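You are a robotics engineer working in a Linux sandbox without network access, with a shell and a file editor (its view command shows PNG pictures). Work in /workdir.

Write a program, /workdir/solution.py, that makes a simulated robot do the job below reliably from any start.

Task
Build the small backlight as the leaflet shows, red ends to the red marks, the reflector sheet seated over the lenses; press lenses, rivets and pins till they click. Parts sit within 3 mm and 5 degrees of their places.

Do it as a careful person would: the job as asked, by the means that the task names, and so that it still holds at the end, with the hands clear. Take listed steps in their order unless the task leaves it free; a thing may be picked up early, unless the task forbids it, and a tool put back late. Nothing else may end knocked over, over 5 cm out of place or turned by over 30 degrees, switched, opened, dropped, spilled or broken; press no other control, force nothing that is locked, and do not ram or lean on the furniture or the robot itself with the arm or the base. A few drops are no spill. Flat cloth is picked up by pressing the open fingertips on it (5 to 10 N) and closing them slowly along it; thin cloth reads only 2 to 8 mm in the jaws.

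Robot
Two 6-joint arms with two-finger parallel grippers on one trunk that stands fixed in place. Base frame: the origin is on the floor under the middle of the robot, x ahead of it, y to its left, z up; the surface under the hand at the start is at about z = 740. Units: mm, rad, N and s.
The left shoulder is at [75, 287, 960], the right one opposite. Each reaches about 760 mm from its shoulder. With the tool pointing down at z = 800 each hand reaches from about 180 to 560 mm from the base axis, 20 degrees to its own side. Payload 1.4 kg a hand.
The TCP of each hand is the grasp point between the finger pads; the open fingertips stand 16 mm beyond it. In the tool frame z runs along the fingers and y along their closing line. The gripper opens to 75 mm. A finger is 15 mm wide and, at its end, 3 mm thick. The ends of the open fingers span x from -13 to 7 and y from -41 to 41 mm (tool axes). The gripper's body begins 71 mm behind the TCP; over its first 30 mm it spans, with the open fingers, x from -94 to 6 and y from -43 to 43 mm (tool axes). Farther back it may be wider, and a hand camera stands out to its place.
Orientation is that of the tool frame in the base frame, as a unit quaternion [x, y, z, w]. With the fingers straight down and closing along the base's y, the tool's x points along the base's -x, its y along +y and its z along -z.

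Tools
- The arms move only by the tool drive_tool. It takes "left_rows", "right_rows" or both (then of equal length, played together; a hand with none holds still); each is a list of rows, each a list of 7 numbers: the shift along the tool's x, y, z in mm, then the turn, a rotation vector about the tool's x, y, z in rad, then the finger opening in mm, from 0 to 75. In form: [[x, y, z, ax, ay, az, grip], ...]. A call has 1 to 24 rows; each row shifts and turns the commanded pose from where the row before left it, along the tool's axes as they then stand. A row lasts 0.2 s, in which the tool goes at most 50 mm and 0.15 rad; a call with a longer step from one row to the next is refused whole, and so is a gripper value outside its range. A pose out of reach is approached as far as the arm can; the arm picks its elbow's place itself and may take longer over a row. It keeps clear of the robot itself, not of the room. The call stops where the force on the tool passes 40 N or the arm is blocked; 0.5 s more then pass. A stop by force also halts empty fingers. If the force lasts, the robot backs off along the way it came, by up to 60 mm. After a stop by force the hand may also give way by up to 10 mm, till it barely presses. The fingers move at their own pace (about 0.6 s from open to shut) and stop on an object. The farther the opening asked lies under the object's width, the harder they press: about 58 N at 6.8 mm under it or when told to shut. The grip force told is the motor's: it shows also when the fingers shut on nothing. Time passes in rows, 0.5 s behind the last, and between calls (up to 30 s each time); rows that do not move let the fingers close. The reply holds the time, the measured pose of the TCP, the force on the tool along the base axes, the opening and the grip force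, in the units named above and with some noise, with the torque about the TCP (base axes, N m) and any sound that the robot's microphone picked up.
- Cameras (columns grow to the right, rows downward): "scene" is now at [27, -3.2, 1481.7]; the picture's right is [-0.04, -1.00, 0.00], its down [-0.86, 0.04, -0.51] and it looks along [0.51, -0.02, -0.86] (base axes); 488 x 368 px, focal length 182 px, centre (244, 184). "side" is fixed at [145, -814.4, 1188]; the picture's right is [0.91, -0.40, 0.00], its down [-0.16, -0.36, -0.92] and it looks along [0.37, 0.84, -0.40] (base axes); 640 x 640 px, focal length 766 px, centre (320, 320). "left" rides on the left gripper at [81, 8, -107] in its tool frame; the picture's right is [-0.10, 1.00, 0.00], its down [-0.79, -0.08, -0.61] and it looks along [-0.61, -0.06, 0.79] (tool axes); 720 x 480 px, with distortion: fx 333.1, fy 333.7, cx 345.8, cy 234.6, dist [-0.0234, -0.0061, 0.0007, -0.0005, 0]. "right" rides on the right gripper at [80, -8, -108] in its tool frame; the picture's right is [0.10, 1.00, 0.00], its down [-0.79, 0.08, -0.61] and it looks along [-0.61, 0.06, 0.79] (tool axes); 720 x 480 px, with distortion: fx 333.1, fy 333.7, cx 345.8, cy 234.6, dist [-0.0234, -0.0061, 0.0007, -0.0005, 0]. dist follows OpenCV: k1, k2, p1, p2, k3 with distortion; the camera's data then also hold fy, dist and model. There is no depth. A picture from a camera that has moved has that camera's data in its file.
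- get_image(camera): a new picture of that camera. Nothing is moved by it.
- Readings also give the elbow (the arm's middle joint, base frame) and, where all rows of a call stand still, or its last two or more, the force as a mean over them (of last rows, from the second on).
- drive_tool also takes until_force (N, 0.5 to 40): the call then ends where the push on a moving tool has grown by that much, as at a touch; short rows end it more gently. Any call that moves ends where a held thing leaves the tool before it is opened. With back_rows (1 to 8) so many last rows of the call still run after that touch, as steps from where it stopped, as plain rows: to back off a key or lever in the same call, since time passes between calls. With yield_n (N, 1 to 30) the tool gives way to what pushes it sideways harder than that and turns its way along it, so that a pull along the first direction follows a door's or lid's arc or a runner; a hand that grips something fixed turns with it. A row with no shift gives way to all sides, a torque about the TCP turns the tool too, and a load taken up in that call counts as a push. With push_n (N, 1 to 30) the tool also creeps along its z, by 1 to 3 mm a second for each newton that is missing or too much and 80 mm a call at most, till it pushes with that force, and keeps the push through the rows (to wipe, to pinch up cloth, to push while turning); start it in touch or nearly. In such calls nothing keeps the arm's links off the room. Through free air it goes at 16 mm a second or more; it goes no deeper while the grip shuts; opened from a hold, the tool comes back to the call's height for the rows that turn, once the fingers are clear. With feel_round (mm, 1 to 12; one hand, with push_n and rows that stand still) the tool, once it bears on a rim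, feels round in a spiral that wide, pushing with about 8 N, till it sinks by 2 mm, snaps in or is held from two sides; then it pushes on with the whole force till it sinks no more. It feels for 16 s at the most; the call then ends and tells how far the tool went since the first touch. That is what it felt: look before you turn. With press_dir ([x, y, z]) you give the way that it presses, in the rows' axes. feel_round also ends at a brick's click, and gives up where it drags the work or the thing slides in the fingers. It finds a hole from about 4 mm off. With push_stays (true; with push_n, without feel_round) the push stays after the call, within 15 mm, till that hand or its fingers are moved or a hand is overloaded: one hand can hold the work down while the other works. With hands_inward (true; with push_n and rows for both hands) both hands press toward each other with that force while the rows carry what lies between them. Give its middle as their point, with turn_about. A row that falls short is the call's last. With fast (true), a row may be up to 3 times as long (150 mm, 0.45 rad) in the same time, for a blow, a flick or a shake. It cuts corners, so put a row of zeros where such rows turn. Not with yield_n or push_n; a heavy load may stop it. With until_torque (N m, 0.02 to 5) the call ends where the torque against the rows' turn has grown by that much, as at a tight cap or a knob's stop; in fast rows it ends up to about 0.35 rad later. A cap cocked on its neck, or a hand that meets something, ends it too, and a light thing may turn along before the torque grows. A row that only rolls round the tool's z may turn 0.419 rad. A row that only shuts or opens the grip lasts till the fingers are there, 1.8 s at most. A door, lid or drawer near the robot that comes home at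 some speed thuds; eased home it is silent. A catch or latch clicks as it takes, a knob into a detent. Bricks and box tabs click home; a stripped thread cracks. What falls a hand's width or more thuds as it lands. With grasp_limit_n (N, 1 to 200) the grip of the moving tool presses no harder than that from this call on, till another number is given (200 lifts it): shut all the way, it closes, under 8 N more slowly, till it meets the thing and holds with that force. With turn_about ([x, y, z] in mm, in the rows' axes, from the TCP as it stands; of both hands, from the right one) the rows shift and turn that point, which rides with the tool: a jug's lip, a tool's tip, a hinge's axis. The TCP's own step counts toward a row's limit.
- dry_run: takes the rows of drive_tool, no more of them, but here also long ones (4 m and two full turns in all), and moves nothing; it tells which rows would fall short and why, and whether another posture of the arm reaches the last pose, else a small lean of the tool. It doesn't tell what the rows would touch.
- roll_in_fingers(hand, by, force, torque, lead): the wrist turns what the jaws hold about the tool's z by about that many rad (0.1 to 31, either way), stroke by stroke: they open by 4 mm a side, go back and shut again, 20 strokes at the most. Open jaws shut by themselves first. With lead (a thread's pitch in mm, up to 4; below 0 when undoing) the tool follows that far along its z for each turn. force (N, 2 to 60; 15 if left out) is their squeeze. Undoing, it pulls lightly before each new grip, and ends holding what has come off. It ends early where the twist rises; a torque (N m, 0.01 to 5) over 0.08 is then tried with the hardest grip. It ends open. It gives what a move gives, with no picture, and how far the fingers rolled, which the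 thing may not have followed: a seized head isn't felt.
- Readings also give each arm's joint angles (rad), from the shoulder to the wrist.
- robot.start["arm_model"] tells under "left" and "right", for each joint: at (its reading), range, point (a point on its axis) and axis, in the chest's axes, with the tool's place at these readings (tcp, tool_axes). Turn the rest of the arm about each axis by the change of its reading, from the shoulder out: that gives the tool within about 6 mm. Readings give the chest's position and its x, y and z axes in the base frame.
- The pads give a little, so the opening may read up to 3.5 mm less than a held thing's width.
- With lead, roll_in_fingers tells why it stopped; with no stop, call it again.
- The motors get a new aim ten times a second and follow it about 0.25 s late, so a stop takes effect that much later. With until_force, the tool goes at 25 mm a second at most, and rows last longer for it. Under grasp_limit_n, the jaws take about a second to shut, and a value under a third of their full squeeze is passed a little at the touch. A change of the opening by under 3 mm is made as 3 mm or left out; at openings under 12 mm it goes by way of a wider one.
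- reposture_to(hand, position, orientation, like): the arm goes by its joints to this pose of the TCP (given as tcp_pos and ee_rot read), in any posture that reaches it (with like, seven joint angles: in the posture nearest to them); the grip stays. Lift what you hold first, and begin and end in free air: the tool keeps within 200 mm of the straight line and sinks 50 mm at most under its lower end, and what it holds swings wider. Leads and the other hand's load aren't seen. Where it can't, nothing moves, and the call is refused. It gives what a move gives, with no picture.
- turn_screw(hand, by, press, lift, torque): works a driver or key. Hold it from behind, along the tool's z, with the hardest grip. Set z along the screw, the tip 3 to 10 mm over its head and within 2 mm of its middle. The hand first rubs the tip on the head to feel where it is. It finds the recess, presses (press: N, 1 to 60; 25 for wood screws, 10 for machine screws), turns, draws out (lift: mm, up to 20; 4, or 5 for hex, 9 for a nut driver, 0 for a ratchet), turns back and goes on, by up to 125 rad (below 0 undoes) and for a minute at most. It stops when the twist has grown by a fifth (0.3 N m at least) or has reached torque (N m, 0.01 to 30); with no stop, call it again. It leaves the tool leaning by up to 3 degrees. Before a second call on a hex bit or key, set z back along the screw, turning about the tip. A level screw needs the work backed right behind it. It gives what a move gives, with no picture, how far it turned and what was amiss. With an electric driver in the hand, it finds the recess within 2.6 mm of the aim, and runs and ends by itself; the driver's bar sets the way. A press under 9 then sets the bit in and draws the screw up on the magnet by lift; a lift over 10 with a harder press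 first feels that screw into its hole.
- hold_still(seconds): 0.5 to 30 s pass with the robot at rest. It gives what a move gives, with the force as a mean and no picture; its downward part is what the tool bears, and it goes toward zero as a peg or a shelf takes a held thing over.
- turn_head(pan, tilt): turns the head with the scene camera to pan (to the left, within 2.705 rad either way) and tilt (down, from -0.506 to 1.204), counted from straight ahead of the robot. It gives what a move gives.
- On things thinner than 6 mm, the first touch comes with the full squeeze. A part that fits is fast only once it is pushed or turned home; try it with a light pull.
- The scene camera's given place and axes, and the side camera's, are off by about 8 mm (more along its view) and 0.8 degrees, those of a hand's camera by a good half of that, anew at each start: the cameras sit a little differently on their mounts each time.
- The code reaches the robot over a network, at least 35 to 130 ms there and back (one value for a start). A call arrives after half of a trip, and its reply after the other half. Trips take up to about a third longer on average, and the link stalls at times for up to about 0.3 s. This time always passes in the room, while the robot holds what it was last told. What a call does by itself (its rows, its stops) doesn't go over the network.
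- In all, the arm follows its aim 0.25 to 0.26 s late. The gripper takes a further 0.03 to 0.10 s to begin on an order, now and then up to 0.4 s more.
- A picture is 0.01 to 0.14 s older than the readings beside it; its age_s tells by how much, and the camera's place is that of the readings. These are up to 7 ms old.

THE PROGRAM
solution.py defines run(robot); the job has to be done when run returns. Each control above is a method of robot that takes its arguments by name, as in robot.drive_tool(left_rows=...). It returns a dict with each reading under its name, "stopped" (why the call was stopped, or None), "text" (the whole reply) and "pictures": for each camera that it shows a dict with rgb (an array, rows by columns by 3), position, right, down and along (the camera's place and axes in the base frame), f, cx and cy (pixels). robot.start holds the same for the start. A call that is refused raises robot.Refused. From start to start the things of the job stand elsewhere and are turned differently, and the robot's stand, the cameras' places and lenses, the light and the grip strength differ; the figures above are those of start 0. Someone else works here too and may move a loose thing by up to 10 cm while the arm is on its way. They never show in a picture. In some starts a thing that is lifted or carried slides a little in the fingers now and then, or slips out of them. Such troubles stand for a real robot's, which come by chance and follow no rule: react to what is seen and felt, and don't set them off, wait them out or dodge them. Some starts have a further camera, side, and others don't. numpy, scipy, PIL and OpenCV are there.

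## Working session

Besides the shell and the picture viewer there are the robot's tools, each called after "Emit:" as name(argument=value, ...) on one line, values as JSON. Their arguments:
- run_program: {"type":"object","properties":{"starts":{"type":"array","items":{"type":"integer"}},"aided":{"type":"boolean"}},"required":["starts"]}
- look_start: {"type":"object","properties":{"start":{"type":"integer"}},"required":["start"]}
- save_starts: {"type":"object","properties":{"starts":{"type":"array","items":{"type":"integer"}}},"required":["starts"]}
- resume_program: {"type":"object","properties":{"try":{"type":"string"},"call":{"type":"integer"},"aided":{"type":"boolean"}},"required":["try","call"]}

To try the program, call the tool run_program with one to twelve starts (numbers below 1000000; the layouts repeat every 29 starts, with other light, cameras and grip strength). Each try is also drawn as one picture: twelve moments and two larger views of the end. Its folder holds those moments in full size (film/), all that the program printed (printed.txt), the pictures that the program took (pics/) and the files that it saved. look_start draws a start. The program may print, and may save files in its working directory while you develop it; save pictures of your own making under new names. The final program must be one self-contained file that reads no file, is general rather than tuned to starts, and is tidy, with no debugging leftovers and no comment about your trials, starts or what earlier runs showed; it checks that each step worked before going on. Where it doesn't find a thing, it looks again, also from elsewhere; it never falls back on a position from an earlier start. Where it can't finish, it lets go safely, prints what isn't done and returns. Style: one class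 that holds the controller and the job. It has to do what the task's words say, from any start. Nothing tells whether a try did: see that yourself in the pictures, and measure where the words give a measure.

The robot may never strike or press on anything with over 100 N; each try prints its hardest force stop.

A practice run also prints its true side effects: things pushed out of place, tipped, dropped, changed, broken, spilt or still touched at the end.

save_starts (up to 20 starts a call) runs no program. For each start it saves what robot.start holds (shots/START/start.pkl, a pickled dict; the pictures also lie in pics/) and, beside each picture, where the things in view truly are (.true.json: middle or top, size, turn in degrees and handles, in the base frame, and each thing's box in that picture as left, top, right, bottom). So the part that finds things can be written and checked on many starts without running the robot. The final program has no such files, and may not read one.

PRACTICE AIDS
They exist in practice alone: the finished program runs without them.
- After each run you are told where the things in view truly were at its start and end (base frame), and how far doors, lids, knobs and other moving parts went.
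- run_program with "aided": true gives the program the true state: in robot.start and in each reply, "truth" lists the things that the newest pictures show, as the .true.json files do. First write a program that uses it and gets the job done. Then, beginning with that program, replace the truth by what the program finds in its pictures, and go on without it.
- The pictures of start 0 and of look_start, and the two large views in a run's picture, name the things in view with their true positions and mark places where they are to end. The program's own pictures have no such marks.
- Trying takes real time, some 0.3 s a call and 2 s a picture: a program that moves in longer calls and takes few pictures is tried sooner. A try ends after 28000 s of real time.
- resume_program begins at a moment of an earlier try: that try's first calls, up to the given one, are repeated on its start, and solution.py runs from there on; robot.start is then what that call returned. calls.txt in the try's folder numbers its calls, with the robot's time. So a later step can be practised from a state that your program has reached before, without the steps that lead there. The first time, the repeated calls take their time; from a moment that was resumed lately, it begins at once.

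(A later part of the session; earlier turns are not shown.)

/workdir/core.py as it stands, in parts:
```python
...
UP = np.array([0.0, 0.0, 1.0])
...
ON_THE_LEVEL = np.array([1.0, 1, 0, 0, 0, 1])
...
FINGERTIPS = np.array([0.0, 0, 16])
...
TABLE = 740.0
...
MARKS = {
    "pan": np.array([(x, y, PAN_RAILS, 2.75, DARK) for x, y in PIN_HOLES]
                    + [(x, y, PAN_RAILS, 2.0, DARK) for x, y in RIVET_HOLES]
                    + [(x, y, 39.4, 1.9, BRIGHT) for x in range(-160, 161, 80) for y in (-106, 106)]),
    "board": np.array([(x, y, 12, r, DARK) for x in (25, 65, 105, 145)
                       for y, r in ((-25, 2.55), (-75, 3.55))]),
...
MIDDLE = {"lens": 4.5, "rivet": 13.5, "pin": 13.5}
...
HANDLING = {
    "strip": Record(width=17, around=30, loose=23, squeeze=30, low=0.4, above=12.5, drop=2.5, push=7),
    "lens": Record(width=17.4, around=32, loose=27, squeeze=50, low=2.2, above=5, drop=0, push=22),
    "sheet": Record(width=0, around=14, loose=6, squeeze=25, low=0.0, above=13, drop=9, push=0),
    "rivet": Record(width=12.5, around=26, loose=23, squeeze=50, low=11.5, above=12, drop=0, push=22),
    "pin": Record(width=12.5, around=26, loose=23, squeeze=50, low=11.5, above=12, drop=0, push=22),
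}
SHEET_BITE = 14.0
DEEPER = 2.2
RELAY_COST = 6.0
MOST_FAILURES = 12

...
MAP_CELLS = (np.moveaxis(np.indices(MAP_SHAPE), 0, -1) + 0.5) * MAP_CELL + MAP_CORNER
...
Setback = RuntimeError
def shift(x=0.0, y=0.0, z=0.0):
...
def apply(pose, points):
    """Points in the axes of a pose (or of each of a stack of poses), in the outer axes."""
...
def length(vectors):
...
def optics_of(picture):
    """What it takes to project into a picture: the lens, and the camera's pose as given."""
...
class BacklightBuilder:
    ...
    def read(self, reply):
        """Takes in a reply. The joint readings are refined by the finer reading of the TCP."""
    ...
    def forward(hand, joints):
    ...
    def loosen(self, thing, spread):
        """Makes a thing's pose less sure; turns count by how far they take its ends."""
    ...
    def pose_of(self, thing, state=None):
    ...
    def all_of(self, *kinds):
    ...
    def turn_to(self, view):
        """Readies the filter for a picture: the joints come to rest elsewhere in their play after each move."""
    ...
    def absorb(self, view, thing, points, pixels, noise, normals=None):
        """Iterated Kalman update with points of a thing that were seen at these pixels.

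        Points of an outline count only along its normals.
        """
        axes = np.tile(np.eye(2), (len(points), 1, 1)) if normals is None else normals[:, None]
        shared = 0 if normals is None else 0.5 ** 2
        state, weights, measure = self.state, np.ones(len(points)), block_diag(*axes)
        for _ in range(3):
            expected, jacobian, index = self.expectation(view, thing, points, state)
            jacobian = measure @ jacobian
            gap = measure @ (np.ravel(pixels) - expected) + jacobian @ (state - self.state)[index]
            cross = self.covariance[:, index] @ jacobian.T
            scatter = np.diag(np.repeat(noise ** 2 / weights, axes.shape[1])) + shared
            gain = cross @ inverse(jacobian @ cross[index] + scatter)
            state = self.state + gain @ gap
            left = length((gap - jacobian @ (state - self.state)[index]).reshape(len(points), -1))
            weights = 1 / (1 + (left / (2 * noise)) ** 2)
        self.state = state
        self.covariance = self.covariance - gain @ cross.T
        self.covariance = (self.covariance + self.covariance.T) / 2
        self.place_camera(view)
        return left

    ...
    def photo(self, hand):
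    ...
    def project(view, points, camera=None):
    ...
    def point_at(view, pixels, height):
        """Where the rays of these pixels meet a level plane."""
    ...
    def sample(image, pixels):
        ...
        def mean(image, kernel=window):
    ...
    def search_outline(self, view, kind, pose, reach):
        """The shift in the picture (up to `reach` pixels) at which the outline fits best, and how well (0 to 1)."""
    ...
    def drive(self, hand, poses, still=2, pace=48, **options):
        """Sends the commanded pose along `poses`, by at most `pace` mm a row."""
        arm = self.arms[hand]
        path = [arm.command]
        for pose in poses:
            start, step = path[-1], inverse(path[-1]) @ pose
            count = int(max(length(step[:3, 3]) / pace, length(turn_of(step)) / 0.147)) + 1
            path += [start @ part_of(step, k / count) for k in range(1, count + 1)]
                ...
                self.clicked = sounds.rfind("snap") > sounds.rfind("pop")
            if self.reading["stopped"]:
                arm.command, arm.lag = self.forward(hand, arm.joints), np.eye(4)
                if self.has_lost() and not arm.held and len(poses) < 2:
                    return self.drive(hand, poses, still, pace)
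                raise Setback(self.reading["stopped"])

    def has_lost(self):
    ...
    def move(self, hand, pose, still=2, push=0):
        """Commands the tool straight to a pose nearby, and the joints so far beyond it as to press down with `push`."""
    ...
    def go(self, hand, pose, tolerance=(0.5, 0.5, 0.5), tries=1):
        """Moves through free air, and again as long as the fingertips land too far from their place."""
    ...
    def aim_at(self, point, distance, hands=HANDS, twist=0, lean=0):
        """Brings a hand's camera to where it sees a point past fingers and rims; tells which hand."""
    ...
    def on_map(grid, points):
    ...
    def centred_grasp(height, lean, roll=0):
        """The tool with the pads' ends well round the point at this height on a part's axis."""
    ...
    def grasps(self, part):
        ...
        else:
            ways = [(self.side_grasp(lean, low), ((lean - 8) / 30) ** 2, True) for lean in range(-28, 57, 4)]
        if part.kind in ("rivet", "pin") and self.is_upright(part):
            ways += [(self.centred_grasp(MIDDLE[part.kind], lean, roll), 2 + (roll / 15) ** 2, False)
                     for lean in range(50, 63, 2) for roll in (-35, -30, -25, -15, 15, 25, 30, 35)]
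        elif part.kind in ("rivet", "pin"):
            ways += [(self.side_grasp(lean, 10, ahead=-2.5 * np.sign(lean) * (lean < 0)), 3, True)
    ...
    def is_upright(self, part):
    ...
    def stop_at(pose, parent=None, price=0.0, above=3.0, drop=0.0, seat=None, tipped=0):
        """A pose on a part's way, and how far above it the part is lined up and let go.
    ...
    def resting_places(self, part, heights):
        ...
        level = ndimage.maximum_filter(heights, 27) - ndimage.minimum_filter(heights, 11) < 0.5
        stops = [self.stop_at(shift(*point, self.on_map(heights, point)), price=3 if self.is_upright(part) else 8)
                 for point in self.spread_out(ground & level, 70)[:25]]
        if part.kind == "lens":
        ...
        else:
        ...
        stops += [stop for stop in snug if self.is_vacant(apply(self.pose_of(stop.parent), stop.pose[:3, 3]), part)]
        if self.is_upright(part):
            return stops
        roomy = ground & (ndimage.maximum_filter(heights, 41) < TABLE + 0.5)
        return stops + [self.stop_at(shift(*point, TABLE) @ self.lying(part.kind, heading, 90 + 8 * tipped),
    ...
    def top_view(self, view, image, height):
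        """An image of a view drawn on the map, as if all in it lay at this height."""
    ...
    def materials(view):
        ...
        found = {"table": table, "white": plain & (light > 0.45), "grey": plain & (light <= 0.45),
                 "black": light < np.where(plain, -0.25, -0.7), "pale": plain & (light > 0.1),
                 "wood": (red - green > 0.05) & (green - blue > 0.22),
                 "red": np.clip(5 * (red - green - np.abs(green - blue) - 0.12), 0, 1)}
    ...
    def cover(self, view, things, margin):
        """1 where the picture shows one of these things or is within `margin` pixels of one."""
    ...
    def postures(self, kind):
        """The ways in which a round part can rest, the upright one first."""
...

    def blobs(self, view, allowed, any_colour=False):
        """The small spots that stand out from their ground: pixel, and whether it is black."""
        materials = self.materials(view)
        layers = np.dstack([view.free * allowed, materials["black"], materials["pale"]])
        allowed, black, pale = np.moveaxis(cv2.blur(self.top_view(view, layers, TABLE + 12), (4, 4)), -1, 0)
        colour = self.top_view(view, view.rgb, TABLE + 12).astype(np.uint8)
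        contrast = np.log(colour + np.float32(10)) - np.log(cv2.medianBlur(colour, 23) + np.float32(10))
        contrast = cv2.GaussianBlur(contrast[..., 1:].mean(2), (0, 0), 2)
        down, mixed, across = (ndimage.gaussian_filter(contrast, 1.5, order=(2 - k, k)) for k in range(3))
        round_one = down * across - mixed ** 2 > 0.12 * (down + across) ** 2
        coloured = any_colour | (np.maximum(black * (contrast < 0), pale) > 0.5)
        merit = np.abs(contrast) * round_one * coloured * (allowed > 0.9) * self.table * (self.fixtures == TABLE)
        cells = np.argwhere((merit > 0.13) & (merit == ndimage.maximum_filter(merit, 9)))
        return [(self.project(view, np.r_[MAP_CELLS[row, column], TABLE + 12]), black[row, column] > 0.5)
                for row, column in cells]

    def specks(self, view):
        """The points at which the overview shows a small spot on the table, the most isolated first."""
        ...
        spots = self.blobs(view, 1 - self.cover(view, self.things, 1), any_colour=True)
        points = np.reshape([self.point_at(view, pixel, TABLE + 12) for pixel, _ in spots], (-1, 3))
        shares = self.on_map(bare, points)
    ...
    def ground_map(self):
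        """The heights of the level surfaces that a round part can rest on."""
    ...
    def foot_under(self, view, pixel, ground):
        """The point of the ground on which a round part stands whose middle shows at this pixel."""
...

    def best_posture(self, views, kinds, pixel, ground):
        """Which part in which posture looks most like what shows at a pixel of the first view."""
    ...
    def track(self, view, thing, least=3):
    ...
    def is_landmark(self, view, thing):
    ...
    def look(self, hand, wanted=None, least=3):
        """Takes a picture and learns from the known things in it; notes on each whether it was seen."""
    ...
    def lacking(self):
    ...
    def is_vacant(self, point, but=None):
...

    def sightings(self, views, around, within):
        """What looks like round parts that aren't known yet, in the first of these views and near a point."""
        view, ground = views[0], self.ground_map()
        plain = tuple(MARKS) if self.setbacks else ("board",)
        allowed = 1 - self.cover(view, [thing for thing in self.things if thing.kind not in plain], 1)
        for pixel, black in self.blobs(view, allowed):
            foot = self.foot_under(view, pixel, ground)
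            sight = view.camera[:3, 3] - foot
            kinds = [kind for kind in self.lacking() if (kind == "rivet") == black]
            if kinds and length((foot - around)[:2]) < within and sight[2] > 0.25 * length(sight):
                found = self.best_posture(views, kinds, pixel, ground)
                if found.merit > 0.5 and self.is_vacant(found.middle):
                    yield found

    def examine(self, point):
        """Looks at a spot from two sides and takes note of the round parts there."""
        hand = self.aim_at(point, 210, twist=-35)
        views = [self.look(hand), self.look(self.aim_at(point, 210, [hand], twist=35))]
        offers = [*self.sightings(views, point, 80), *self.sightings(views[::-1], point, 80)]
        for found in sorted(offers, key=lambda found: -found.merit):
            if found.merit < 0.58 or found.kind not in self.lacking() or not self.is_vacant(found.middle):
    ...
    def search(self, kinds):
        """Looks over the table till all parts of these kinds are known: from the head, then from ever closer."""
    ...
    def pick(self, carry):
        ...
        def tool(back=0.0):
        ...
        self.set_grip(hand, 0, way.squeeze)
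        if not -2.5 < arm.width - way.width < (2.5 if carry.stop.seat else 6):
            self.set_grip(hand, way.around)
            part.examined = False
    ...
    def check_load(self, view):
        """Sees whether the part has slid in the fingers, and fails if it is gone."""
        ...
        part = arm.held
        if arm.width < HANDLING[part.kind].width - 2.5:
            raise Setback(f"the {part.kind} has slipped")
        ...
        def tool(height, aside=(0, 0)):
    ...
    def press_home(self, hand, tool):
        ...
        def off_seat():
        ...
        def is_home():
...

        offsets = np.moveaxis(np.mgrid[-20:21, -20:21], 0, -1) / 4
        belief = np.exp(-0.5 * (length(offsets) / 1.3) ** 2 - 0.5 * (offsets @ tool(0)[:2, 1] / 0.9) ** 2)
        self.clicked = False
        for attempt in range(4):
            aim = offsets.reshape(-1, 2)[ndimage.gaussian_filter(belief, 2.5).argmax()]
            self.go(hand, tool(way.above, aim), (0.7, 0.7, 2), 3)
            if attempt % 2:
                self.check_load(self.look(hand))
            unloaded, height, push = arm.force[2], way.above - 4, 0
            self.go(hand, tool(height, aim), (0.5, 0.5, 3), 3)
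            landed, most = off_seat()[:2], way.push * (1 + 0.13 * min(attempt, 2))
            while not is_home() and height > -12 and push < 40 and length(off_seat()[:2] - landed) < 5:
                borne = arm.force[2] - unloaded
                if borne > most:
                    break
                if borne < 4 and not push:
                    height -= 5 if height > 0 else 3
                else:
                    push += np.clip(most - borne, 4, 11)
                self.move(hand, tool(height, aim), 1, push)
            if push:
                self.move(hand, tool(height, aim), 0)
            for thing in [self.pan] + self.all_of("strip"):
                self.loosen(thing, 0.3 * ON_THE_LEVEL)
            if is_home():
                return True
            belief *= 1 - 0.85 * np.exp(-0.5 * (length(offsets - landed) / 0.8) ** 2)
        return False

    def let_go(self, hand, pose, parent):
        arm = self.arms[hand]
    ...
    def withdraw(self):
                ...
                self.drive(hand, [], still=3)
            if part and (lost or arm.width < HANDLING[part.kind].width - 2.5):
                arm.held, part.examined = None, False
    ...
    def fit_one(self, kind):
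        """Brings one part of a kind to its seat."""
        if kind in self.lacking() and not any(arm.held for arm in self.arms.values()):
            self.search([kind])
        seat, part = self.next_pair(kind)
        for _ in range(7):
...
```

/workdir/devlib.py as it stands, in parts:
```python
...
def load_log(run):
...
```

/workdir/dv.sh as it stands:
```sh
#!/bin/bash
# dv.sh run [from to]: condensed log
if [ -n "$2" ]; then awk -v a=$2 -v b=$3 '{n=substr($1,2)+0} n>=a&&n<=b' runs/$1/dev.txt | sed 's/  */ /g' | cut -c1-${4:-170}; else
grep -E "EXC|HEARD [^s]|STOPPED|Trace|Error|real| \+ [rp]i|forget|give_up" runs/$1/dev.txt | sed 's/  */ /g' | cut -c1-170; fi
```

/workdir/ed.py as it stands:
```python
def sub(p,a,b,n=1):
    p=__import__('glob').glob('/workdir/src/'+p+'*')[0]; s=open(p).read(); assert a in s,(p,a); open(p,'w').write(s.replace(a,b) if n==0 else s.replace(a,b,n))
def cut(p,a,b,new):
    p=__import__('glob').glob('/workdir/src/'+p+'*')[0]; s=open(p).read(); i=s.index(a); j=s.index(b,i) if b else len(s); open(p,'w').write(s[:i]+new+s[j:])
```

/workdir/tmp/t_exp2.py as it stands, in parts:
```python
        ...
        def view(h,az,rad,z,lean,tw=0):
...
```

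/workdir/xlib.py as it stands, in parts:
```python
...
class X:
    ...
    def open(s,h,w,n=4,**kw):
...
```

View /workdir/tmp/m.png

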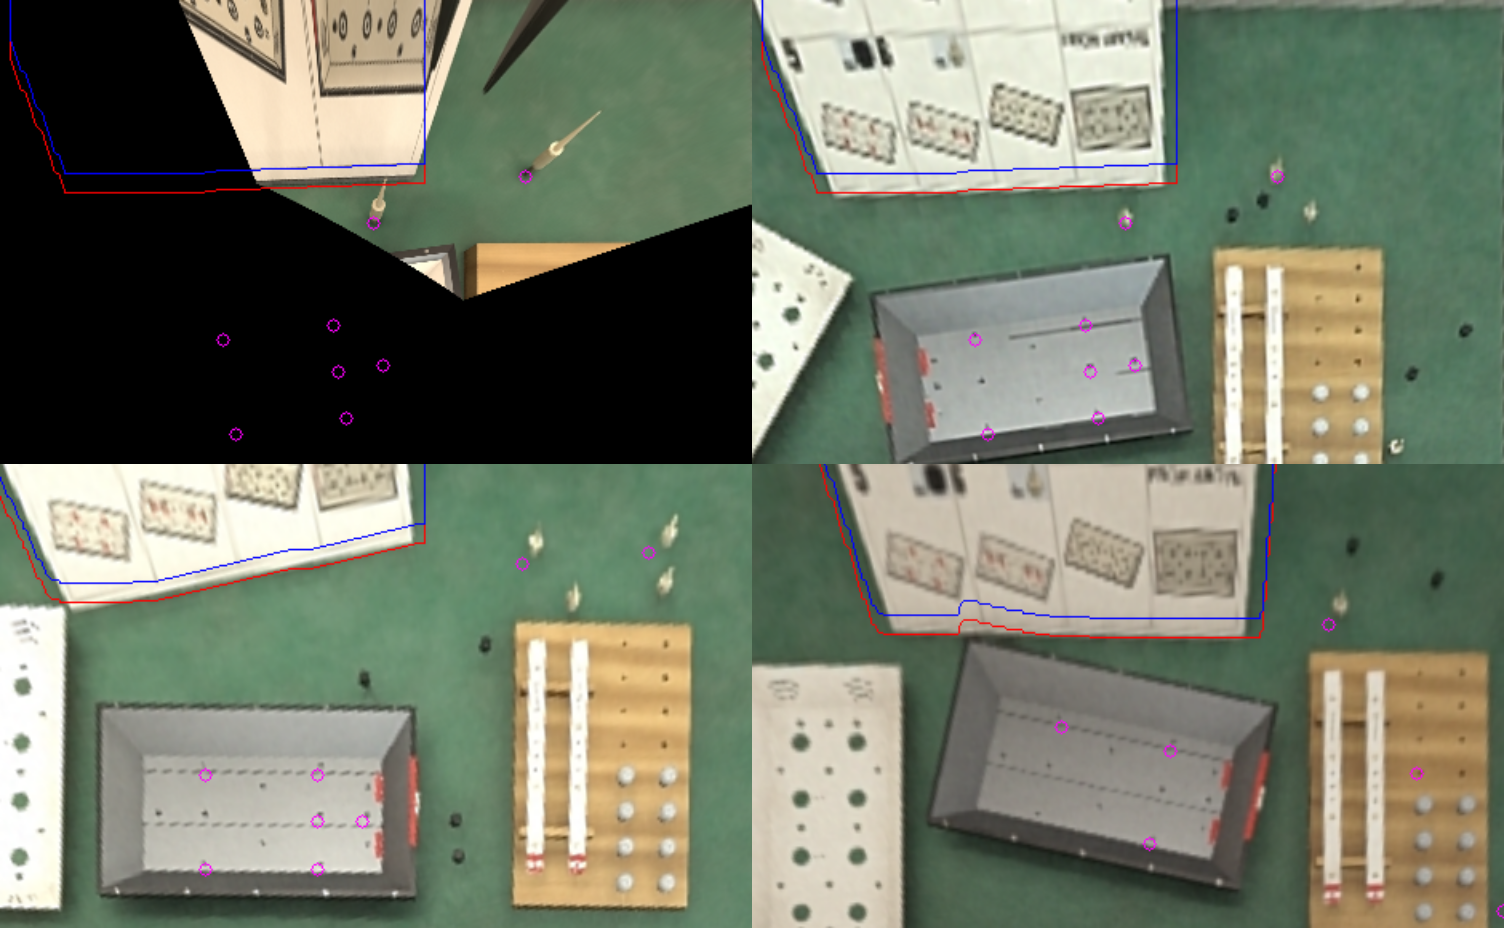

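View /workdir/start0/pics/000_side.png

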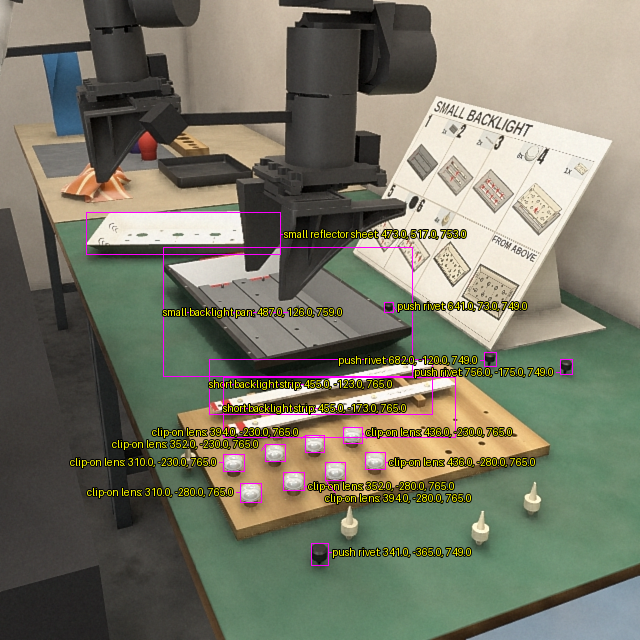

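```bash
cd /workdir/tmp && cat > a9.py <<'E'
from pl2 import *
import os,collections
R=Rep('022_start96'); b=R.b
for i in (955,956,957):
    e=R.L[i]; print(i,[(k,len(v)) for k,v in e[1].items()],[l for l in e[2]['text'].split('\n') if not l.startswith(('left_','right_','chest','head'))])
C=collections.Counter()
for run in sorted(os.listdir('/workdir/runs')):
    if run<'019': continue
    for i,e in enumerate(load_log(run)):
        if e[0]=='drive_tool':
            for l in e[2]['text'].split('\n'):
                if not l.startswith(('left_','right_','chest','head','time_s','heard')):
                    C[l[:25]]+=1
                    if C[l[:25]]<3: print(run,i,l[:300])
print(C.most_common(12))
E
PYTHONPATH=$PYTHONPATH:. python3 a9.py
```

```text
955 [('right_rows', 24)] ['time_s: 1752.5', "right joints allow a turn about the tool's z of: [2.094, -2.094]"]
956 [('right_rows', 4)] ['time_s: 1754.0', "right joints allow a turn about the tool's z of: [2.094, -2.094]"]
957 [('left_rows', 23)] ['time_s: 1759.3', "left joints allow a turn about the tool's z of: [2.094, -2.094]"]
019_start54 1 left joints allow a turn about the tool's z of: [2.094, -2.094]
019_start54 2 right joints allow a turn about the tool's z of: [2.094, -2.094]
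019_start54 4 left joints allow a turn about the tool's z of: [2.094, -2.094]
019_start54 17 right joints allow a turn about the tool's z of: [2.094, -2.094]
019_start62 141 stopped in row 1 (right hand): the held thing left the tool; the commanded pose is now the measured one
020_start98 291 stopped in row 2 (left hand): the held thing left the tool; the commanded pose is now the measured one
022_start96 773 left hand out of reach, approached as far as the arm can: row 18 (row 18: the arm would meet the robot's body; short by 17.0 mm and 0.07 rad)
022_start96 919 left hand out of reach, approached as far as the arm can: row 18 (row 18: the arm would meet the robot's body; short by 10.0 mm and 0.035 rad)
[('left joints allow a turn ', 2220), ('right joints allow a turn', 1534), ('left hand out of reach, a', 2), ('stopped in row 1 (right h', 1), ('stopped in row 2 (left ha', 1)]
```

```bash
cd /workdir && cp -r src src_022 && cat > tmp/e30.py <<'E'
import sys; sys.path.insert(0,'/workdir')
from ed import *
# resync
sub('40','''            if self.reading["stopped"]:
                arm.command, arm.lag = self.forward(hand, arm.joints), np.eye(4)
                if self.has_lost() and not arm.held and len(poses) < 2:
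                    return self.drive(hand, poses, still, pace)
                raise Setback(self.reading["stopped"])
''','''            if self.reading["stopped"] or "out of reach" in self.reading["text"]:
                arm.command, arm.lag = self.forward(hand, arm.joints), np.eye(4)
            if self.has_lost() and not arm.held and len(poses) < 2:
                return self.drive(hand, poses, still, pace)
            if self.reading["stopped"]:
                raise Setback(self.reading["stopped"])
''')
sub('20','''        Points of an outline count only along its normals.
''','''        Points of an outline count only along its normals, and its size tells nothing.
''')
sub('20','0.5 ** 2','3.0 ** 2')
# blobs
cut('50','    def blobs(','    def specks(','''    def blobs(self, view, allowed, any_colour=False):
        """The pixels of the small spots that stand out from their ground."""
        materials = self.materials(view)
        layers = np.dstack([view.free * allowed, materials["black"] + materials["white"] + materials["grey"]])
        allowed, plain = np.moveaxis(cv2.blur(self.top_view(view, layers.clip(0, 1), TABLE + 12), (4, 4)), -1, 0)
        colour = self.top_view(view, view.rgb, TABLE + 12).astype(np.uint8)
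        contrast = np.log(colour + np.float32(10)) - np.log(cv2.medianBlur(colour, 23) + np.float32(10))
        contrast = length(cv2.GaussianBlur(contrast, (0, 0), 2))
        down, mixed, across = (ndimage.gaussian_filter(contrast, 1.5, order=(2 - k, k)) for k in range(3))
        round_one = down * across - mixed ** 2 > 0.12 * (down + across) ** 2
        merit = contrast * round_one * (any_colour | (plain > 0.5)) * (allowed > 0.9) * self.table * (self.fixtures == TABLE)
        cells = MAP_CELLS[(merit > 0.22) & (merit == ndimage.maximum_filter(merit, 9))]
        return self.project(view, np.insert(cells, 2, TABLE + 12, axis=1))

''')
sub('50','for pixel, _ in spots]','for pixel in spots]')
sub('50',', "pale": plain & (light > 0.1),\n                 "wood"',',\n                 "wood"')
E
python3 tmp/e30.py; grep -n "pale" src/*; cd tmp; cat > a10.py <<'E'
# colour of parts at their middle, relative to the table, in all views
from pl2 import *
out={'rivet':[],'pin':[]}
for run in ('022_start96','022_start100','022_start89','022_start104','020_start101','020_start98','021_start102','015_start45','013_start5'):
    R=Rep(run); b=R.b
    last=next(int(l[1:].split()[0]) for l in open(f'../runs/{run}/dev.txt') if ' pick ' in l)
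    pics=[i for i in R.pics if 8<i<=last]
    R.photo(pics[-1],True); P=[(p.kind,apply(b.pose_of(p),13.5*UP)) for p in b.all_of('pin','rivet')]
    for i in pics[:40]:
        v=R.photo(i,True); M=b.materials(v)
        g=np.log(cv2.GaussianBlur(v.rgb,(0,0),.7)+10); t=M['table']>0; ref=np.median(g[t],0) if t.mean()>.01 else None
        if ref is None: continue
        for k,p in P:
            px=b.project(v,p); d=length(p-v.camera[:3,3])
            if b.sample(v.free,[px])[0]<1 or d>500: continue
            pose=shift(*p-13.5*UP); s,m=b.search_outline(v,k,pose,8)
            if m<.6: continue
            c=b.sample(g,[px+s])[0]; out[k].append(c-ref)
for k,o in out.items():
    o=np.array(o); print(k,len(o)); print(np.percentile(o,[0,1,5,50,95,99,100],axis=0).T)
E
PYTHONPATH=$PYTHONPATH:. python3 a10.py
```

```text
rivet 261
[[-4.28 -0.88 -0.68 -0.26 -0.07  0.04  0.23]
 [-4.55 -1.12 -0.93 -0.55 -0.35 -0.25 -0.09]
 [-4.35 -1.01 -0.82 -0.4  -0.19 -0.09  0.07]]
pin 207
[[ 0.14  0.26  0.39  0.65  0.93  0.97  0.98]
 [-0.16 -0.03  0.07  0.35  0.62  0.68  0.71]
 [-0.19 -0.1   0.02  0.37  0.66  0.7   0.75]]
```

```bash
cd /workdir && cat > tmp/e31.py <<'E'
import sys; sys.path.insert(0,'/workdir')
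from ed import *
sub('50','np.where(plain, -0.25, -0.7)','np.where(plain, -0.15, -0.7)')
cut('50','    def best_posture(',None,'''    def best_posture(self, views, pixel, ground, black):
        """Which lacking part in which posture looks most like what shows near a pixel of the first view."""
        offers, foot = [], self.foot_under(views[0], pixel, ground)
        scale = views[0].focal[0] / length(foot - views[0].camera[:3, 3])
        for kind in self.lacking():
            sunk = [shift(z=-9)] * int(kind != "lens" and foot[2] > TABLE)
            for number, posture in enumerate(self.postures(kind) + sunk):
                height = apply(posture, MIDDLE[kind] * UP)[2]
                pose = shift(*self.point_at(views[0], pixel, foot[2] + height)[0] - height * UP) @ posture
                aside, merit = self.search_outline(views[0], kind, pose, 8 * scale)
                pose = shift(*self.point_at(views[0], pixel + aside, foot[2] + height)[0] - height * UP) @ posture
                merits = [merit] + [self.search_outline(view, kind, pose, 3 * scale)[1] for view in views[1:]]
                right_colour = (self.sample(black, [pixel + aside])[0] > 0.5) == (kind == "rivet")
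                offers.append(Record(kind=kind, pose=pose, middle=apply(pose, MIDDLE[kind] * UP),
                                     merit=np.mean(merits) * right_colour + 0.06 * (number == 0)))
        return max(offers, key=lambda offer: offer.merit)

''')
cut('55','    def sightings(','        for found in sorted(offers','''    def sightings(self, views, around, within):
        """What looks like round parts that aren't known yet, in the first of these views and at or near a point."""
        view, ground, black = views[0], self.ground_map(), self.materials(views[0])["black"]
        plain = tuple(MARKS) if self.setbacks else ("board",)
        allowed = 1 - self.cover(view, [thing for thing in self.things if thing.kind not in plain], 1)
        for pixel in [*self.blobs(view, allowed), *[self.project(view, around)] * (len(views) > 1)]:
            foot = self.foot_under(view, pixel, ground)
            sight = view.camera[:3, 3] - foot
            if self.lacking() and length((foot - around)[:2]) < within and sight[2] > 0.25 * length(sight):
                found = self.best_posture(views, pixel, ground, black)
                if found.merit > 0.5 and self.is_vacant(found.middle):
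                    yield found

    def examine(self, point):
        """Looks at a spot from two sides and takes note of the round parts there."""
        hand = self.aim_at(point, 210, twist=-35, lean=5)
        views = [self.look(hand), self.look(self.aim_at(point, 210, [hand], twist=35, lean=30))]
        offers = [*self.sightings(views, point, 80), *self.sightings(views[::-1], point, 80)]
''')
E
python3 tmp/e31.py; cd tmp; cat > a11.py <<'E'
# replay all examine calls and first specks
from pl2 import *
import re
for run in sys.argv[1:]:
    R=Rep(run); b=R.b; print(run); L=open(f'../runs/{run}/dev.txt').read().split('\n')
    j=[k for k,e in enumerate(R.L) if e[0]=='get_image' and e[1]['camera']=='scene'][1]
    R.photo(next(i for i in R.pics if i>j),True); s=optics_of(dec(R.L[j][2])['pictures']['scene']); s.camera=b.head_error@s.camera; s.free=np.ones(s.rgb.shape[:2],'f4')
    print(' specks',b.specks(s)[:,:2].round().astype(int).tolist()); done=[]
    for n,l in enumerate(L):
        if ' examine ' not in l: continue
        i=int(l[1:].split()[0]); p=np.array(re.findall(r'\[([^\]]*)\]',l)[1].split(),float)
        i1,i2=[k for k in R.pics if k>i][:2]
        R.photo(i2,True); V=[R.photo(i1),R.photo(i2)]
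        for v in V:
            b.turn_to(v)
            for t in b.things: b.is_landmark(v,t) and b.track(v,t)
        O=sorted([*b.sightings(V,p,80),*b.sightings(V[::-1],p,80)],key=lambda o:-o.merit); K=[]
        for o in O:
            if all(length(o.middle-k.middle)>14 for k in K): K.append(o)
        old=[x.split('+ ')[1] for x in L[n+1:n+6] if ' + ' in x and x.startswith(f'[{i2} ')]
        if K or old: print(' ',i,[f'{o.kind[0]}{o.pose[:3,3].round()}t{np.degrees(np.arccos(o.pose[2,2])):.0f} {o.merit:.2f}' for o in K],'OLD',[x[0]+x[x.rfind('t'):] for x in old])
E
PYTHONPATH=$PYTHONPATH:. python3 a11.py 022_start96 022_start104 022_start89 > o1.txt & PYTHONPATH=$PYTHONPATH:. python3 a11.py 022_start100 020_start101 020_start98 021_start102 015_start45 >o2.txt; wait; cat o1.txt o2.txt | tr -s ' '
```

```text
022_start96
 specks [[467, -355], [609, -69], [415, -289], [629, -107], [615, -165], [609, 61], [665, -123], [299, 193], [317, 73], [305, 169], [309, 145], [325, 37], [289, 289], [321, 61], [327, 19], [315, 107], [301, 205], [295, 247], [297, 233]]
 29 ['r[ 470. -365. 740.]t0 1.01', 'r[ 420. -300. 758.]t180 0.77'] OLD ['rt0', 'rt180']
 33 ['r[617. -73. 740.]t0 0.97', 'r[ 638. -111. 740.]t0 0.95', 'p[ 667. -128. 740.]t0 0.58'] OLD ['rt0', 'rt0']
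 37 ['p[ 619. -169. 740.]t0 0.96', 'p[ 671. -128. 740.]t0 0.87'] OLD ['pt0', 'pt0']
 41 ['p[611. 62. 740.]t0 0.86'] OLD []
 81 ['p[ 323. -276. 740.]t0 1.00'] OLD ['pt0']
 87 ['p[610. 62. 740.]t0 0.88'] OLD []
 136 ['p[610. 62. 740.]t0 0.87'] OLD []
 715 ['p[609. 62. 740.]t0 0.87'] OLD []
 736 ['p[609. 62. 740.]t0 0.88'] OLD []
 779 ['p[614. 63. 740.]t0 0.87'] OLD []
 873 ['p[611. 63. 740.]t0 0.88'] OLD []
 890 ['p[610. 64. 740.]t0 0.87'] OLD []
 925 ['p[613. 62. 740.]t0 0.87'] OLD ['pt0']
 975 ['p[612. 59. 747.]t90 0.75'] OLD ['pt90']
022_start104
 specks [[663, -255], [547, -347], [291, -5], [319, -355], [501, -13], [643, -9], [331, -395], [481, -369], [295, 29], [279, 411], [291, 47], [591, 345], [509, 359], [523, 357], [377, 383]]
 29 ['r[ 661. -258. 740.]t0 0.96'] OLD ['rt0']
 33 ['r[ 543. -347. 740.]t0 1.01', 'p[ 472. -363. 740.]t0 0.95'] OLD ['rt0', 'pt0']
 37 ['r[293. 0. 740.]t0 0.98'] OLD ['rt0']
 42 ['r[ 315. -351. 740.]t0 0.99', 'p[ 323. -388. 740.]t0 0.98'] OLD ['pt0', 'rt0']
 47 ['p[492. -10. 740.]t0 0.96'] OLD ['pt0']
 52 ['p[637. -10. 740.]t0 0.84'] OLD ['pt0']
 614 ['r[448. 313. 740.]t0 0.91'] OLD ['rt0']
022_start89
 specks [[629, -423], [683, -419], [733, -321], [773, -217], [701, -203], [335, -433], [357, -475], [533, -471]]
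 29 ['r[ 675. -405. 740.]t0 0.95', 'r[ 628. -423. 747.]t90 0.86'] OLD ['rt0', 'rt90']
 33 ['r[ 765. -206. 740.]t0 0.95', 'p[ 689. -192. 740.]t0 0.82'] OLD ['rt0', 'pt0']
 37 ['r[ 722. -308. 740.]t0 0.99'] OLD ['rt0']
 41 ['p[ 332. -409. 740.]t0 1.00', 'p[ 355. -450. 740.]t0 0.99'] OLD ['pt0', 'pt0']
 53 ['p[ 523. -449. 740.]t0 1.00'] OLD ['pt0']
022_start100
 specks [[649, -75], [607, 73], [435, -37], [389, -41], [779, -137], [731, -297], [711, -185], [791, -303], [321, 439], [327, 133]]
 29 ['r[606. 80. 740.]t0 0.94'] OLD ['rt0']
 33 ['r[647. -64. 740.]t0 0.96'] OLD ['rt0']
 38 ['r[394. -34. 740.]t0 0.98', 'r[437. -30. 740.]t0 0.97'] OLD ['rt0', 'rt0']
 42 ['p[ 701. -166. 740.]t0 0.88', 'p[ 765. -122. 740.]t0 0.85'] OLD ['pt0', 'pt0']
 46 ['p[ 720. -278. 740.]t0 0.89', 'p[ 778. -281. 740.]t0 0.82'] OLD ['pt0', 'pt0']
 452 ['r[326. -64. 747.]t90 0.76'] OLD ['rt90']
020_start101
 specks [[587, -65], [565, -393], [327, -395], [287, -49], [419, -37], [575, -9], [285, 51], [283, 197], [285, 81], [529, 13], [285, 183], [285, 217]]
 29 ['r[586. -71. 740.]t0 0.95', 'p[568. -13. 740.]t0 0.90'] OLD ['rt0', 'pt0']
 33 ['r[ 564. -405. 740.]t0 0.98'] OLD ['rt0']
 37 ['r[ 321. -405. 740.]t0 0.97'] OLD ['rt0']
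 41 ['r[283. -53. 740.]t0 0.99'] OLD ['rt0']
 45 ['p[410. -39. 740.]t0 0.98'] OLD ['pt0']
 58 ['p[522. 10. 740.]t0 0.94'] OLD ['pt0']
 79 ['p[ 633. -251. 747.]t90 0.82'] OLD ['pt90']
020_start98
 specks [[753, -139], [607, -251], [663, -49], [407, -243], [643, 65], [337, -259], [527, 75]]
 29 ['r[ 753. -142. 740.]t0 0.95'] OLD ['rt0']
 33 ['p[ 555. -239. 740.]t0 1.00', 'r[ 610. -257. 758.]t180 0.93'] OLD ['pt0', 'rt180']
 37 ['r[666. -53. 758.]t180 0.90'] OLD ['rt180']
 41 ['r[ 405. -247. 740.]t0 1.01', 'p[ 330. -262. 740.]t0 0.95'] OLD ['rt0', 'pt0']
 45 ['p[636. 63. 740.]t0 0.92'] OLD ['pt0']
 50 ['p[521. 74. 740.]t0 0.96'] OLD ['pt0']
021_start102
 specks [[489, -385], [711, -229], [555, -369], [757, -315], [673, -77], [731, -339], [373, 277]]
 29 ['r[ 483. -397. 740.]t0 1.01', 'r[ 552. -381. 740.]t0 0.87'] OLD ['rt0', 'rt0']
 33 ['r[ 721. -240. 740.]t0 0.94', 'p[ 633. -220. 747.]t90 0.81'] OLD ['rt0', 'pt90']
 37 ['r[ 768. -329. 740.]t0 0.96', 'p[ 730. -347. 740.]t0 0.91'] OLD ['rt0', 'pt0']
 41 ['p[674. -80. 740.]t0 0.92'] OLD ['pt0']
 55 ['p[ 573. -324. 747.]t90 0.75'] OLD ['pt90']
015_start45Traceback (most recent call last):
  File "/workdir/tmp/a11.py", line 6, in <module>
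    j=[k for k,e in enumerate(R.L) if e[0]=='get_image' and e[1]['camera']=='scene'][1]
      ~~~~~~~~~~~~~~~~~~~~~~~~~~~~~~~~~~~~~~~~~~~~~~~~~~~~~~~~~~~~~~~~~~~~~~~~~~~~~~^^^
IndexError: list index out of range
```

```bash
cd /workdir && ./dv.sh 022_start89 477 600 170 | grep -v " mv " | head -60
```

```text
[477 718s] fit_one rivet
[477 718s] pick right rivet#23[ 628.5 -423.5 747. ]y108t90 cost34.5 lean51 -> [341. 141. 747.]
[479 724s] look right ('rivet', True) pin#29:66/0.38/d1.0 rivet#23:71/0.10/d0.4
[481 726s] look right ('rivet', True) pin#29:88/0.40/d0.6 rivet#23:60/0.18/d1.0
[485 731s] grip (0, 50) 12.4 [ 625.1 -412.9 745.2]
[487 732s] look right pin#29:68/0.28/d0.7
[487 732s] load w 12.4 [-0.25 0.08 -0.35 -0.05 -0.83 -0.09] rivet#23:33/0.09/d0.6
[487 732s] deliver right rivet#23[ 627.4 -422.3 784. ]y-104t91 cost27.8 lean52 -> [341. 141. 747.]
[489 738s] look right pan#9:3/0.49/d0.9
[489 738s] load w 12.4 [-0.17 0.82 -1.64 0.27 -2.25 0.22] rivet#23:31/0.26/d1.7
[492 742s] let_go right [340.5 140.5 747. ] None
[493 743s] grip (23,) 23.2 [334. 133.3 743.9]
[494 745s] pick right rivet#23[340.5 140.5 747. ]y-135t90 cost20.8 lean40 -> [ 329. -167. 752.]
[496 748s] look right ('rivet', True) rivet#23:71/0.17/d0.3
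[498 750s] look right ('rivet', True) rivet#23:62/0.15/d0.8
[500 753s] grip (0, 50) 12.4 [331.6 131.7 745. ]
[502 754s] look right 
[502 754s] load w 12.4 [-0.46 0.03 -0.08 -0.1 0.97 -0.09] rivet#23:36/0.25/d0.3
[502 754s] deliver right rivet#23[341.2 141.4 785.6]y-133t89 cost12.6 lean39 -> [ 25. -75. 3.]
[505 762s] look right ('board', True) pin#27:76/0.16/d0.9 board#11:7/0.09/d1.3
[505 762s] load w 12.4 [-0.63 -0.04 0.25 -0.16 2.55 -0.12] rivet#23:36/0.22/d0.6
[507 764s] look right board#11:7/0.07/d1.3 pin#27:61/0.21/d0.2
[507 764s] load w 12.4 [-0.85 -0.02 0.54 -0.19 2.56 -0.1 ] rivet#23:36/0.18/d0.4
[510 768s] let_go right [ 25. -75. 3.] board#11[ 466.5 -260.5 740. ]y-1t0
[511 769s] grip (23,) 23.2 [ 490. -333.7 757.4]
[512 770s] pick right rivet#23[ 490.7 -335.8 743. ]y79t0 cost0.3 lean16 -> (-70.0, 59.0, 3.5)
[514 774s] look right ('rivet', True) board#11:6/0.07/d0.8 pin#25:69/0.27/d0.1 pin#29:67/0.31/d0.4 rivet#23:70/0.26/d0.9
[516 776s] look right ('rivet', True) board#11:5/0.06/d0.6 pin#29:94/0.29/d0.3 rivet#23:81/0.20/d0.1
[518 779s] grip (0, 50) 12.4 [ 491.8 -335.9 756.1]
[519 781s] deliver right rivet#23[ 489.7 -334.6 780. ]y80t0 cost0.2 lean16 -> (-70.0, 59.0, 3.5)
[521 784s] look right ('pan', True) sheet#10:8/0.27/d1.9
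[521 784s] load w 12.4 [ 0.06 0.01 0.18 -0.15 -0.5 0.05] rivet#23:57/0.13/d0.2
[523 786s] look right pan#9:5/0.28/d2.1
[523 786s] load w 12.4 [-0.12 -0.01 0.38 -0.09 -2.44 0.02] rivet#23:41/0.12/d0.7
[523 786s] press_home right 
[529 794s] HEARD snap
[531 794s] let_go right [-70. 59. 3.5] pan#9[488.4 87.8 740. ]y77t0
[532 795s] grip (23,) 23.2 [417.8 34.5 755.7]
[533 797s] fit_one rivet
[533 797s] pick right rivet#24[ 763. -208. 740.]y0t0 cost17.3 lean54 -> [355. 205. 740.]
[535 801s] look right ('rivet', True) rivet#24:41/0.18/d0.7
[537 804s] look right ('rivet', True) rivet#24:63/0.23/d2.0
[539 807s] grip (0, 50) 14.3 [ 767.2 -206.3 751.7]
[541 808s] look right pin#25:63/0.41/d0.4
[541 808s] load w 14.3 [-3.54 -0.19 -1.73 -8.4 0.82 10.19] rivet#24:39/0.24/d5.9
[541 808s] EXC RuntimeError('no hand can bring a rivet to its place')
[541 808s] withdraw
[543 812s] take_stock
[545 818s] inspect pan#9[488.4 87.8 740. ]y77t0
[547 823s] look left ('pan', True) sheet#10:16/0.18/d0.3 pan#9:8/0.44/d0.4
[547 823s] inspect board#11[ 466.6 -260.5 740. ]y-1t0
[550 831s] look right ('board', True) pin#29:73/0.19/d0.6 board#11:8/0.07/d0.3
[550 831s] fit_one rivet
[550 831s] EXC RuntimeError('no hand can bring a rivet to its place')
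[550 831s] withdraw
[551 834s] take_stock
[553 838s] inspect pan#9[488.4 87.9 740. ]y78t0
[555 843s] look left ('pan', True) sheet#10:16/0.26/d0.5 pan#9:8/0.34/d0.2
[555 843s] inspect board#11[ 466.6 -260.5 740. ]y-1t0
[558 851s] look right ('board', True) pin#29:70/0.17/d0.4 board#11:8/0.07/d0.2
```

```bash
cd /workdir && cat > tmp/e32.py <<'E'
import sys; sys.path.insert(0,'/workdir')
from ed import *
sub('45','((lean - 8) / 30) ** 2, True) for lean in range(-28, 57, 4)]','((lean - 8) / 30) ** 2 + 0.04 * max(lean - 40, 0) ** 2, True)\n                    for lean in range(-28, 57, 4)]')
sub('45','''            ways += [(self.centred_grasp(MIDDLE[part.kind], lean, roll), 2 + (roll / 15) ** 2, False)
                     for lean in range(50, 63, 2) for roll in (-35, -30, -25, -15, 15, 25, 30, 35)]
''','''            ways += [(self.centred_grasp(MIDDLE[part.kind], lean, roll), 9 + (roll / 15) ** 2, False)
                     for lean in range(50, 63, 2) for roll in (-35, -30, -25, -15, 15, 25, 30, 35)]
            ways += [(self.centred_grasp(SPIKE, lean, roll), 14 + (roll / 15) ** 2, False)
                     for lean in range(54, 67, 2) for roll in (-35, -20, 0, 20, 35) if part.kind == "pin"]
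''')
sub('00','SHEET_BITE = 14.0\n','SHEET_BITE = 14.0\nSPIKE = 26.0\nGIVE = 0.22\n')
sub('45','''        stops = [self.stop_at(shift(*point, self.on_map(heights, point)), price=3 if self.is_upright(part) else 8)
''','''        steady = self.is_upright(part) and not part.badly_held
        stops = [self.stop_at(shift(*point, self.on_map(heights, point)), price=3 if steady else 8)
''')
sub('45','''        if self.is_upright(part):
            return stops
''','''        if self.is_upright(part) and (part.kind == "lens" or not part.hand):
            return stops
''')
sub('60','''        if not -2.5 < arm.width - way.width < (2.5 if carry.stop.seat else 6):
''','''        by_spike = part.kind == "pin" and apply(carry.grasp, FINGERTIPS)[2] > SPIKE - 5
        part.least_width = 0.7 if by_spike else way.width - 2.5
        if not part.least_width < arm.width < way.width + (2.5 if carry.stop.seat else 6):
''')
sub('60','if arm.width < HANDLING[part.kind].width - 2.5:','if arm.width < part.least_width:')
sub('60','arm.width < HANDLING[part.kind].width - 2.5)','arm.width < part.least_width)')
cut('60','        offsets = np.moveaxis(np.mgrid[-20','    def let_go','''        offsets = np.moveaxis(np.mgrid[-20:21, -20:21], 0, -1) / 4
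        belief = (1 + (length(offsets) / 2.2) ** 2 + (offsets @ tool(0)[:2, 1] / 1.5) ** 2) ** -2
        self.clicked = False
        for attempt in range(6):
            aim = offsets.reshape(-1, 2)[ndimage.gaussian_filter(belief, 2.5).argmax()]
            self.go(hand, tool(way.above, aim), (0.7, 0.7, 2), 3)
            if attempt % 2:
                self.check_load(self.look(hand))
            unloaded, height, push = arm.force[2], way.above - 4, 0
            self.go(hand, tool(height, aim), (0.5, 0.5, 3), 3)
            landed, most = off_seat()[:2], way.push * (1 + 0.13 * min(attempt, 2))
            while not is_home() and height > -12 and push < 40 and length(off_seat()[:2] - landed) < 5:
                borne = arm.force[2] - unloaded
                if borne > most or (borne > 12 and off_seat()[2] + GIVE * borne > 5.5):
                    break
                if borne < 4 and not push:
                    height -= 5 if height > 0 else 3
                else:
                    push += np.clip(most - borne, 4, 11)
                self.move(hand, tool(height, aim), 1, push)
            if push:
                self.move(hand, tool(height, aim), 0)
            for thing in [self.pan] + self.all_of("strip"):
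                self.loosen(thing, 0.3 * ON_THE_LEVEL)
            if is_home():
                return True
            belief *= 1 - 0.93 * np.exp(-(length(offsets - (landed + aim) / 2) / 1.3) ** 4)
        return False

''')
sub('60','''        if kind in self.lacking() and not any(arm.held for arm in self.arms.values()):
            self.search([kind])
''','''        at_hand = [part for part in self.all_of(kind) if part.hand or not (part.seat or self.failures == 1)]
        if kind in self.lacking() and not at_hand:
            self.search([kind])
''')
E
python3 tmp/e32.py; python3 - <<'E'
import numpy as np
from scipy import ndimage
L=lambda v:np.linalg.norm(v,axis=-1)
o=np.moveaxis(np.mgrid[-20:21,-20:21],0,-1)/4
b=(1+(L(o)/2.2)**2+(o[...,1]/1.5)**2)**-2
for k in range(7):
    a=o.reshape(-1,2)[ndimage.gaussian_filter(b,2.5).argmax()]; print(a); b*=1-.93*np.exp(-(L(o-a)/1.3)**4)
E
sed -i 's/if kind!=.lens. or n>1:/if (kind!="lens")!=("L" in __import__("os").environ) or n>1:/' att.py; L=1 python3 att.py 022_start104 022_start96 022_start89 | grep -v " [rp] [lr] "
```

```text
[0. 0.]
[-1.5  0. ]
[1.5 0. ]
[ 0.   -1.25]
[0.   1.25]
[-3.  0.]
[3. 0.]
022_start104
  129 l l 20  | -0.5/7 -3.1/15* -5.5/21 -1.2/4
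  165 l l 16  | -0.2/4 -2.6/12* -4.8/19 -1.1/2
  201 l l 12  | -0.3/6* -3.2/15 -1.3/7
  233 l l 12  | -0.3/8 -1.8/15* -3.3/19 -0.9/6
  269 l l 8  | -0.1/8* -2.5/15 -0.9/8
  305 l l 8  | -0.4/9* -2.4/16 -1.2/9
  340 l l 4  | -0.6/10* -2.5/18 -1.3/6
  377 l l 4  | -0.6/12* -1.9/13 -1.5/9
022_start96
  273 l l 16  | -0.2/7 -1.7/16* -3.7/22 -0.7/3
  307 l l 12  | -0.3/9* -2.4/17 -1.1/7
  344 l l 12  | -0.5/9* -2.3/16 -1.2/7
  376 l l 12  | 0.5/9* -1.9/17 -0.3/6
  409 l l 8  | 0.1/10* -1.7/19 -0.6/6
  446 l l 12  | 0.2/8* -1.5/18 -0.4/7
  480 l l 8  | -0.4/12* -1.7/18 -0.9/8
  513 l l 8  | 0.2/12* -1.2/18 -0.8/9
022_start89
  132 l r 24  | -0.2/7 -2.4/18* -3.8/19 -1.5/7
  170 l l 24  | 0.0/5 -2.4/17 -3.0/17* -4.8/24 -0.6/5
  248 l l 20  | -0.2/7* -3.0/14 -0.6/4
  282 l r 20  | -0.3/5 -1.9/17* -3.7/18 -0.7/4
  319 l l 20  | -0.6/7 -2.0/17* -3.8/21 -0.8/2
  361 l l 16  | -0.2/7* -2.5/15 -1.0/6
  397 l l 16  | -0.3/9* -2.6/17 -0.9/7
```

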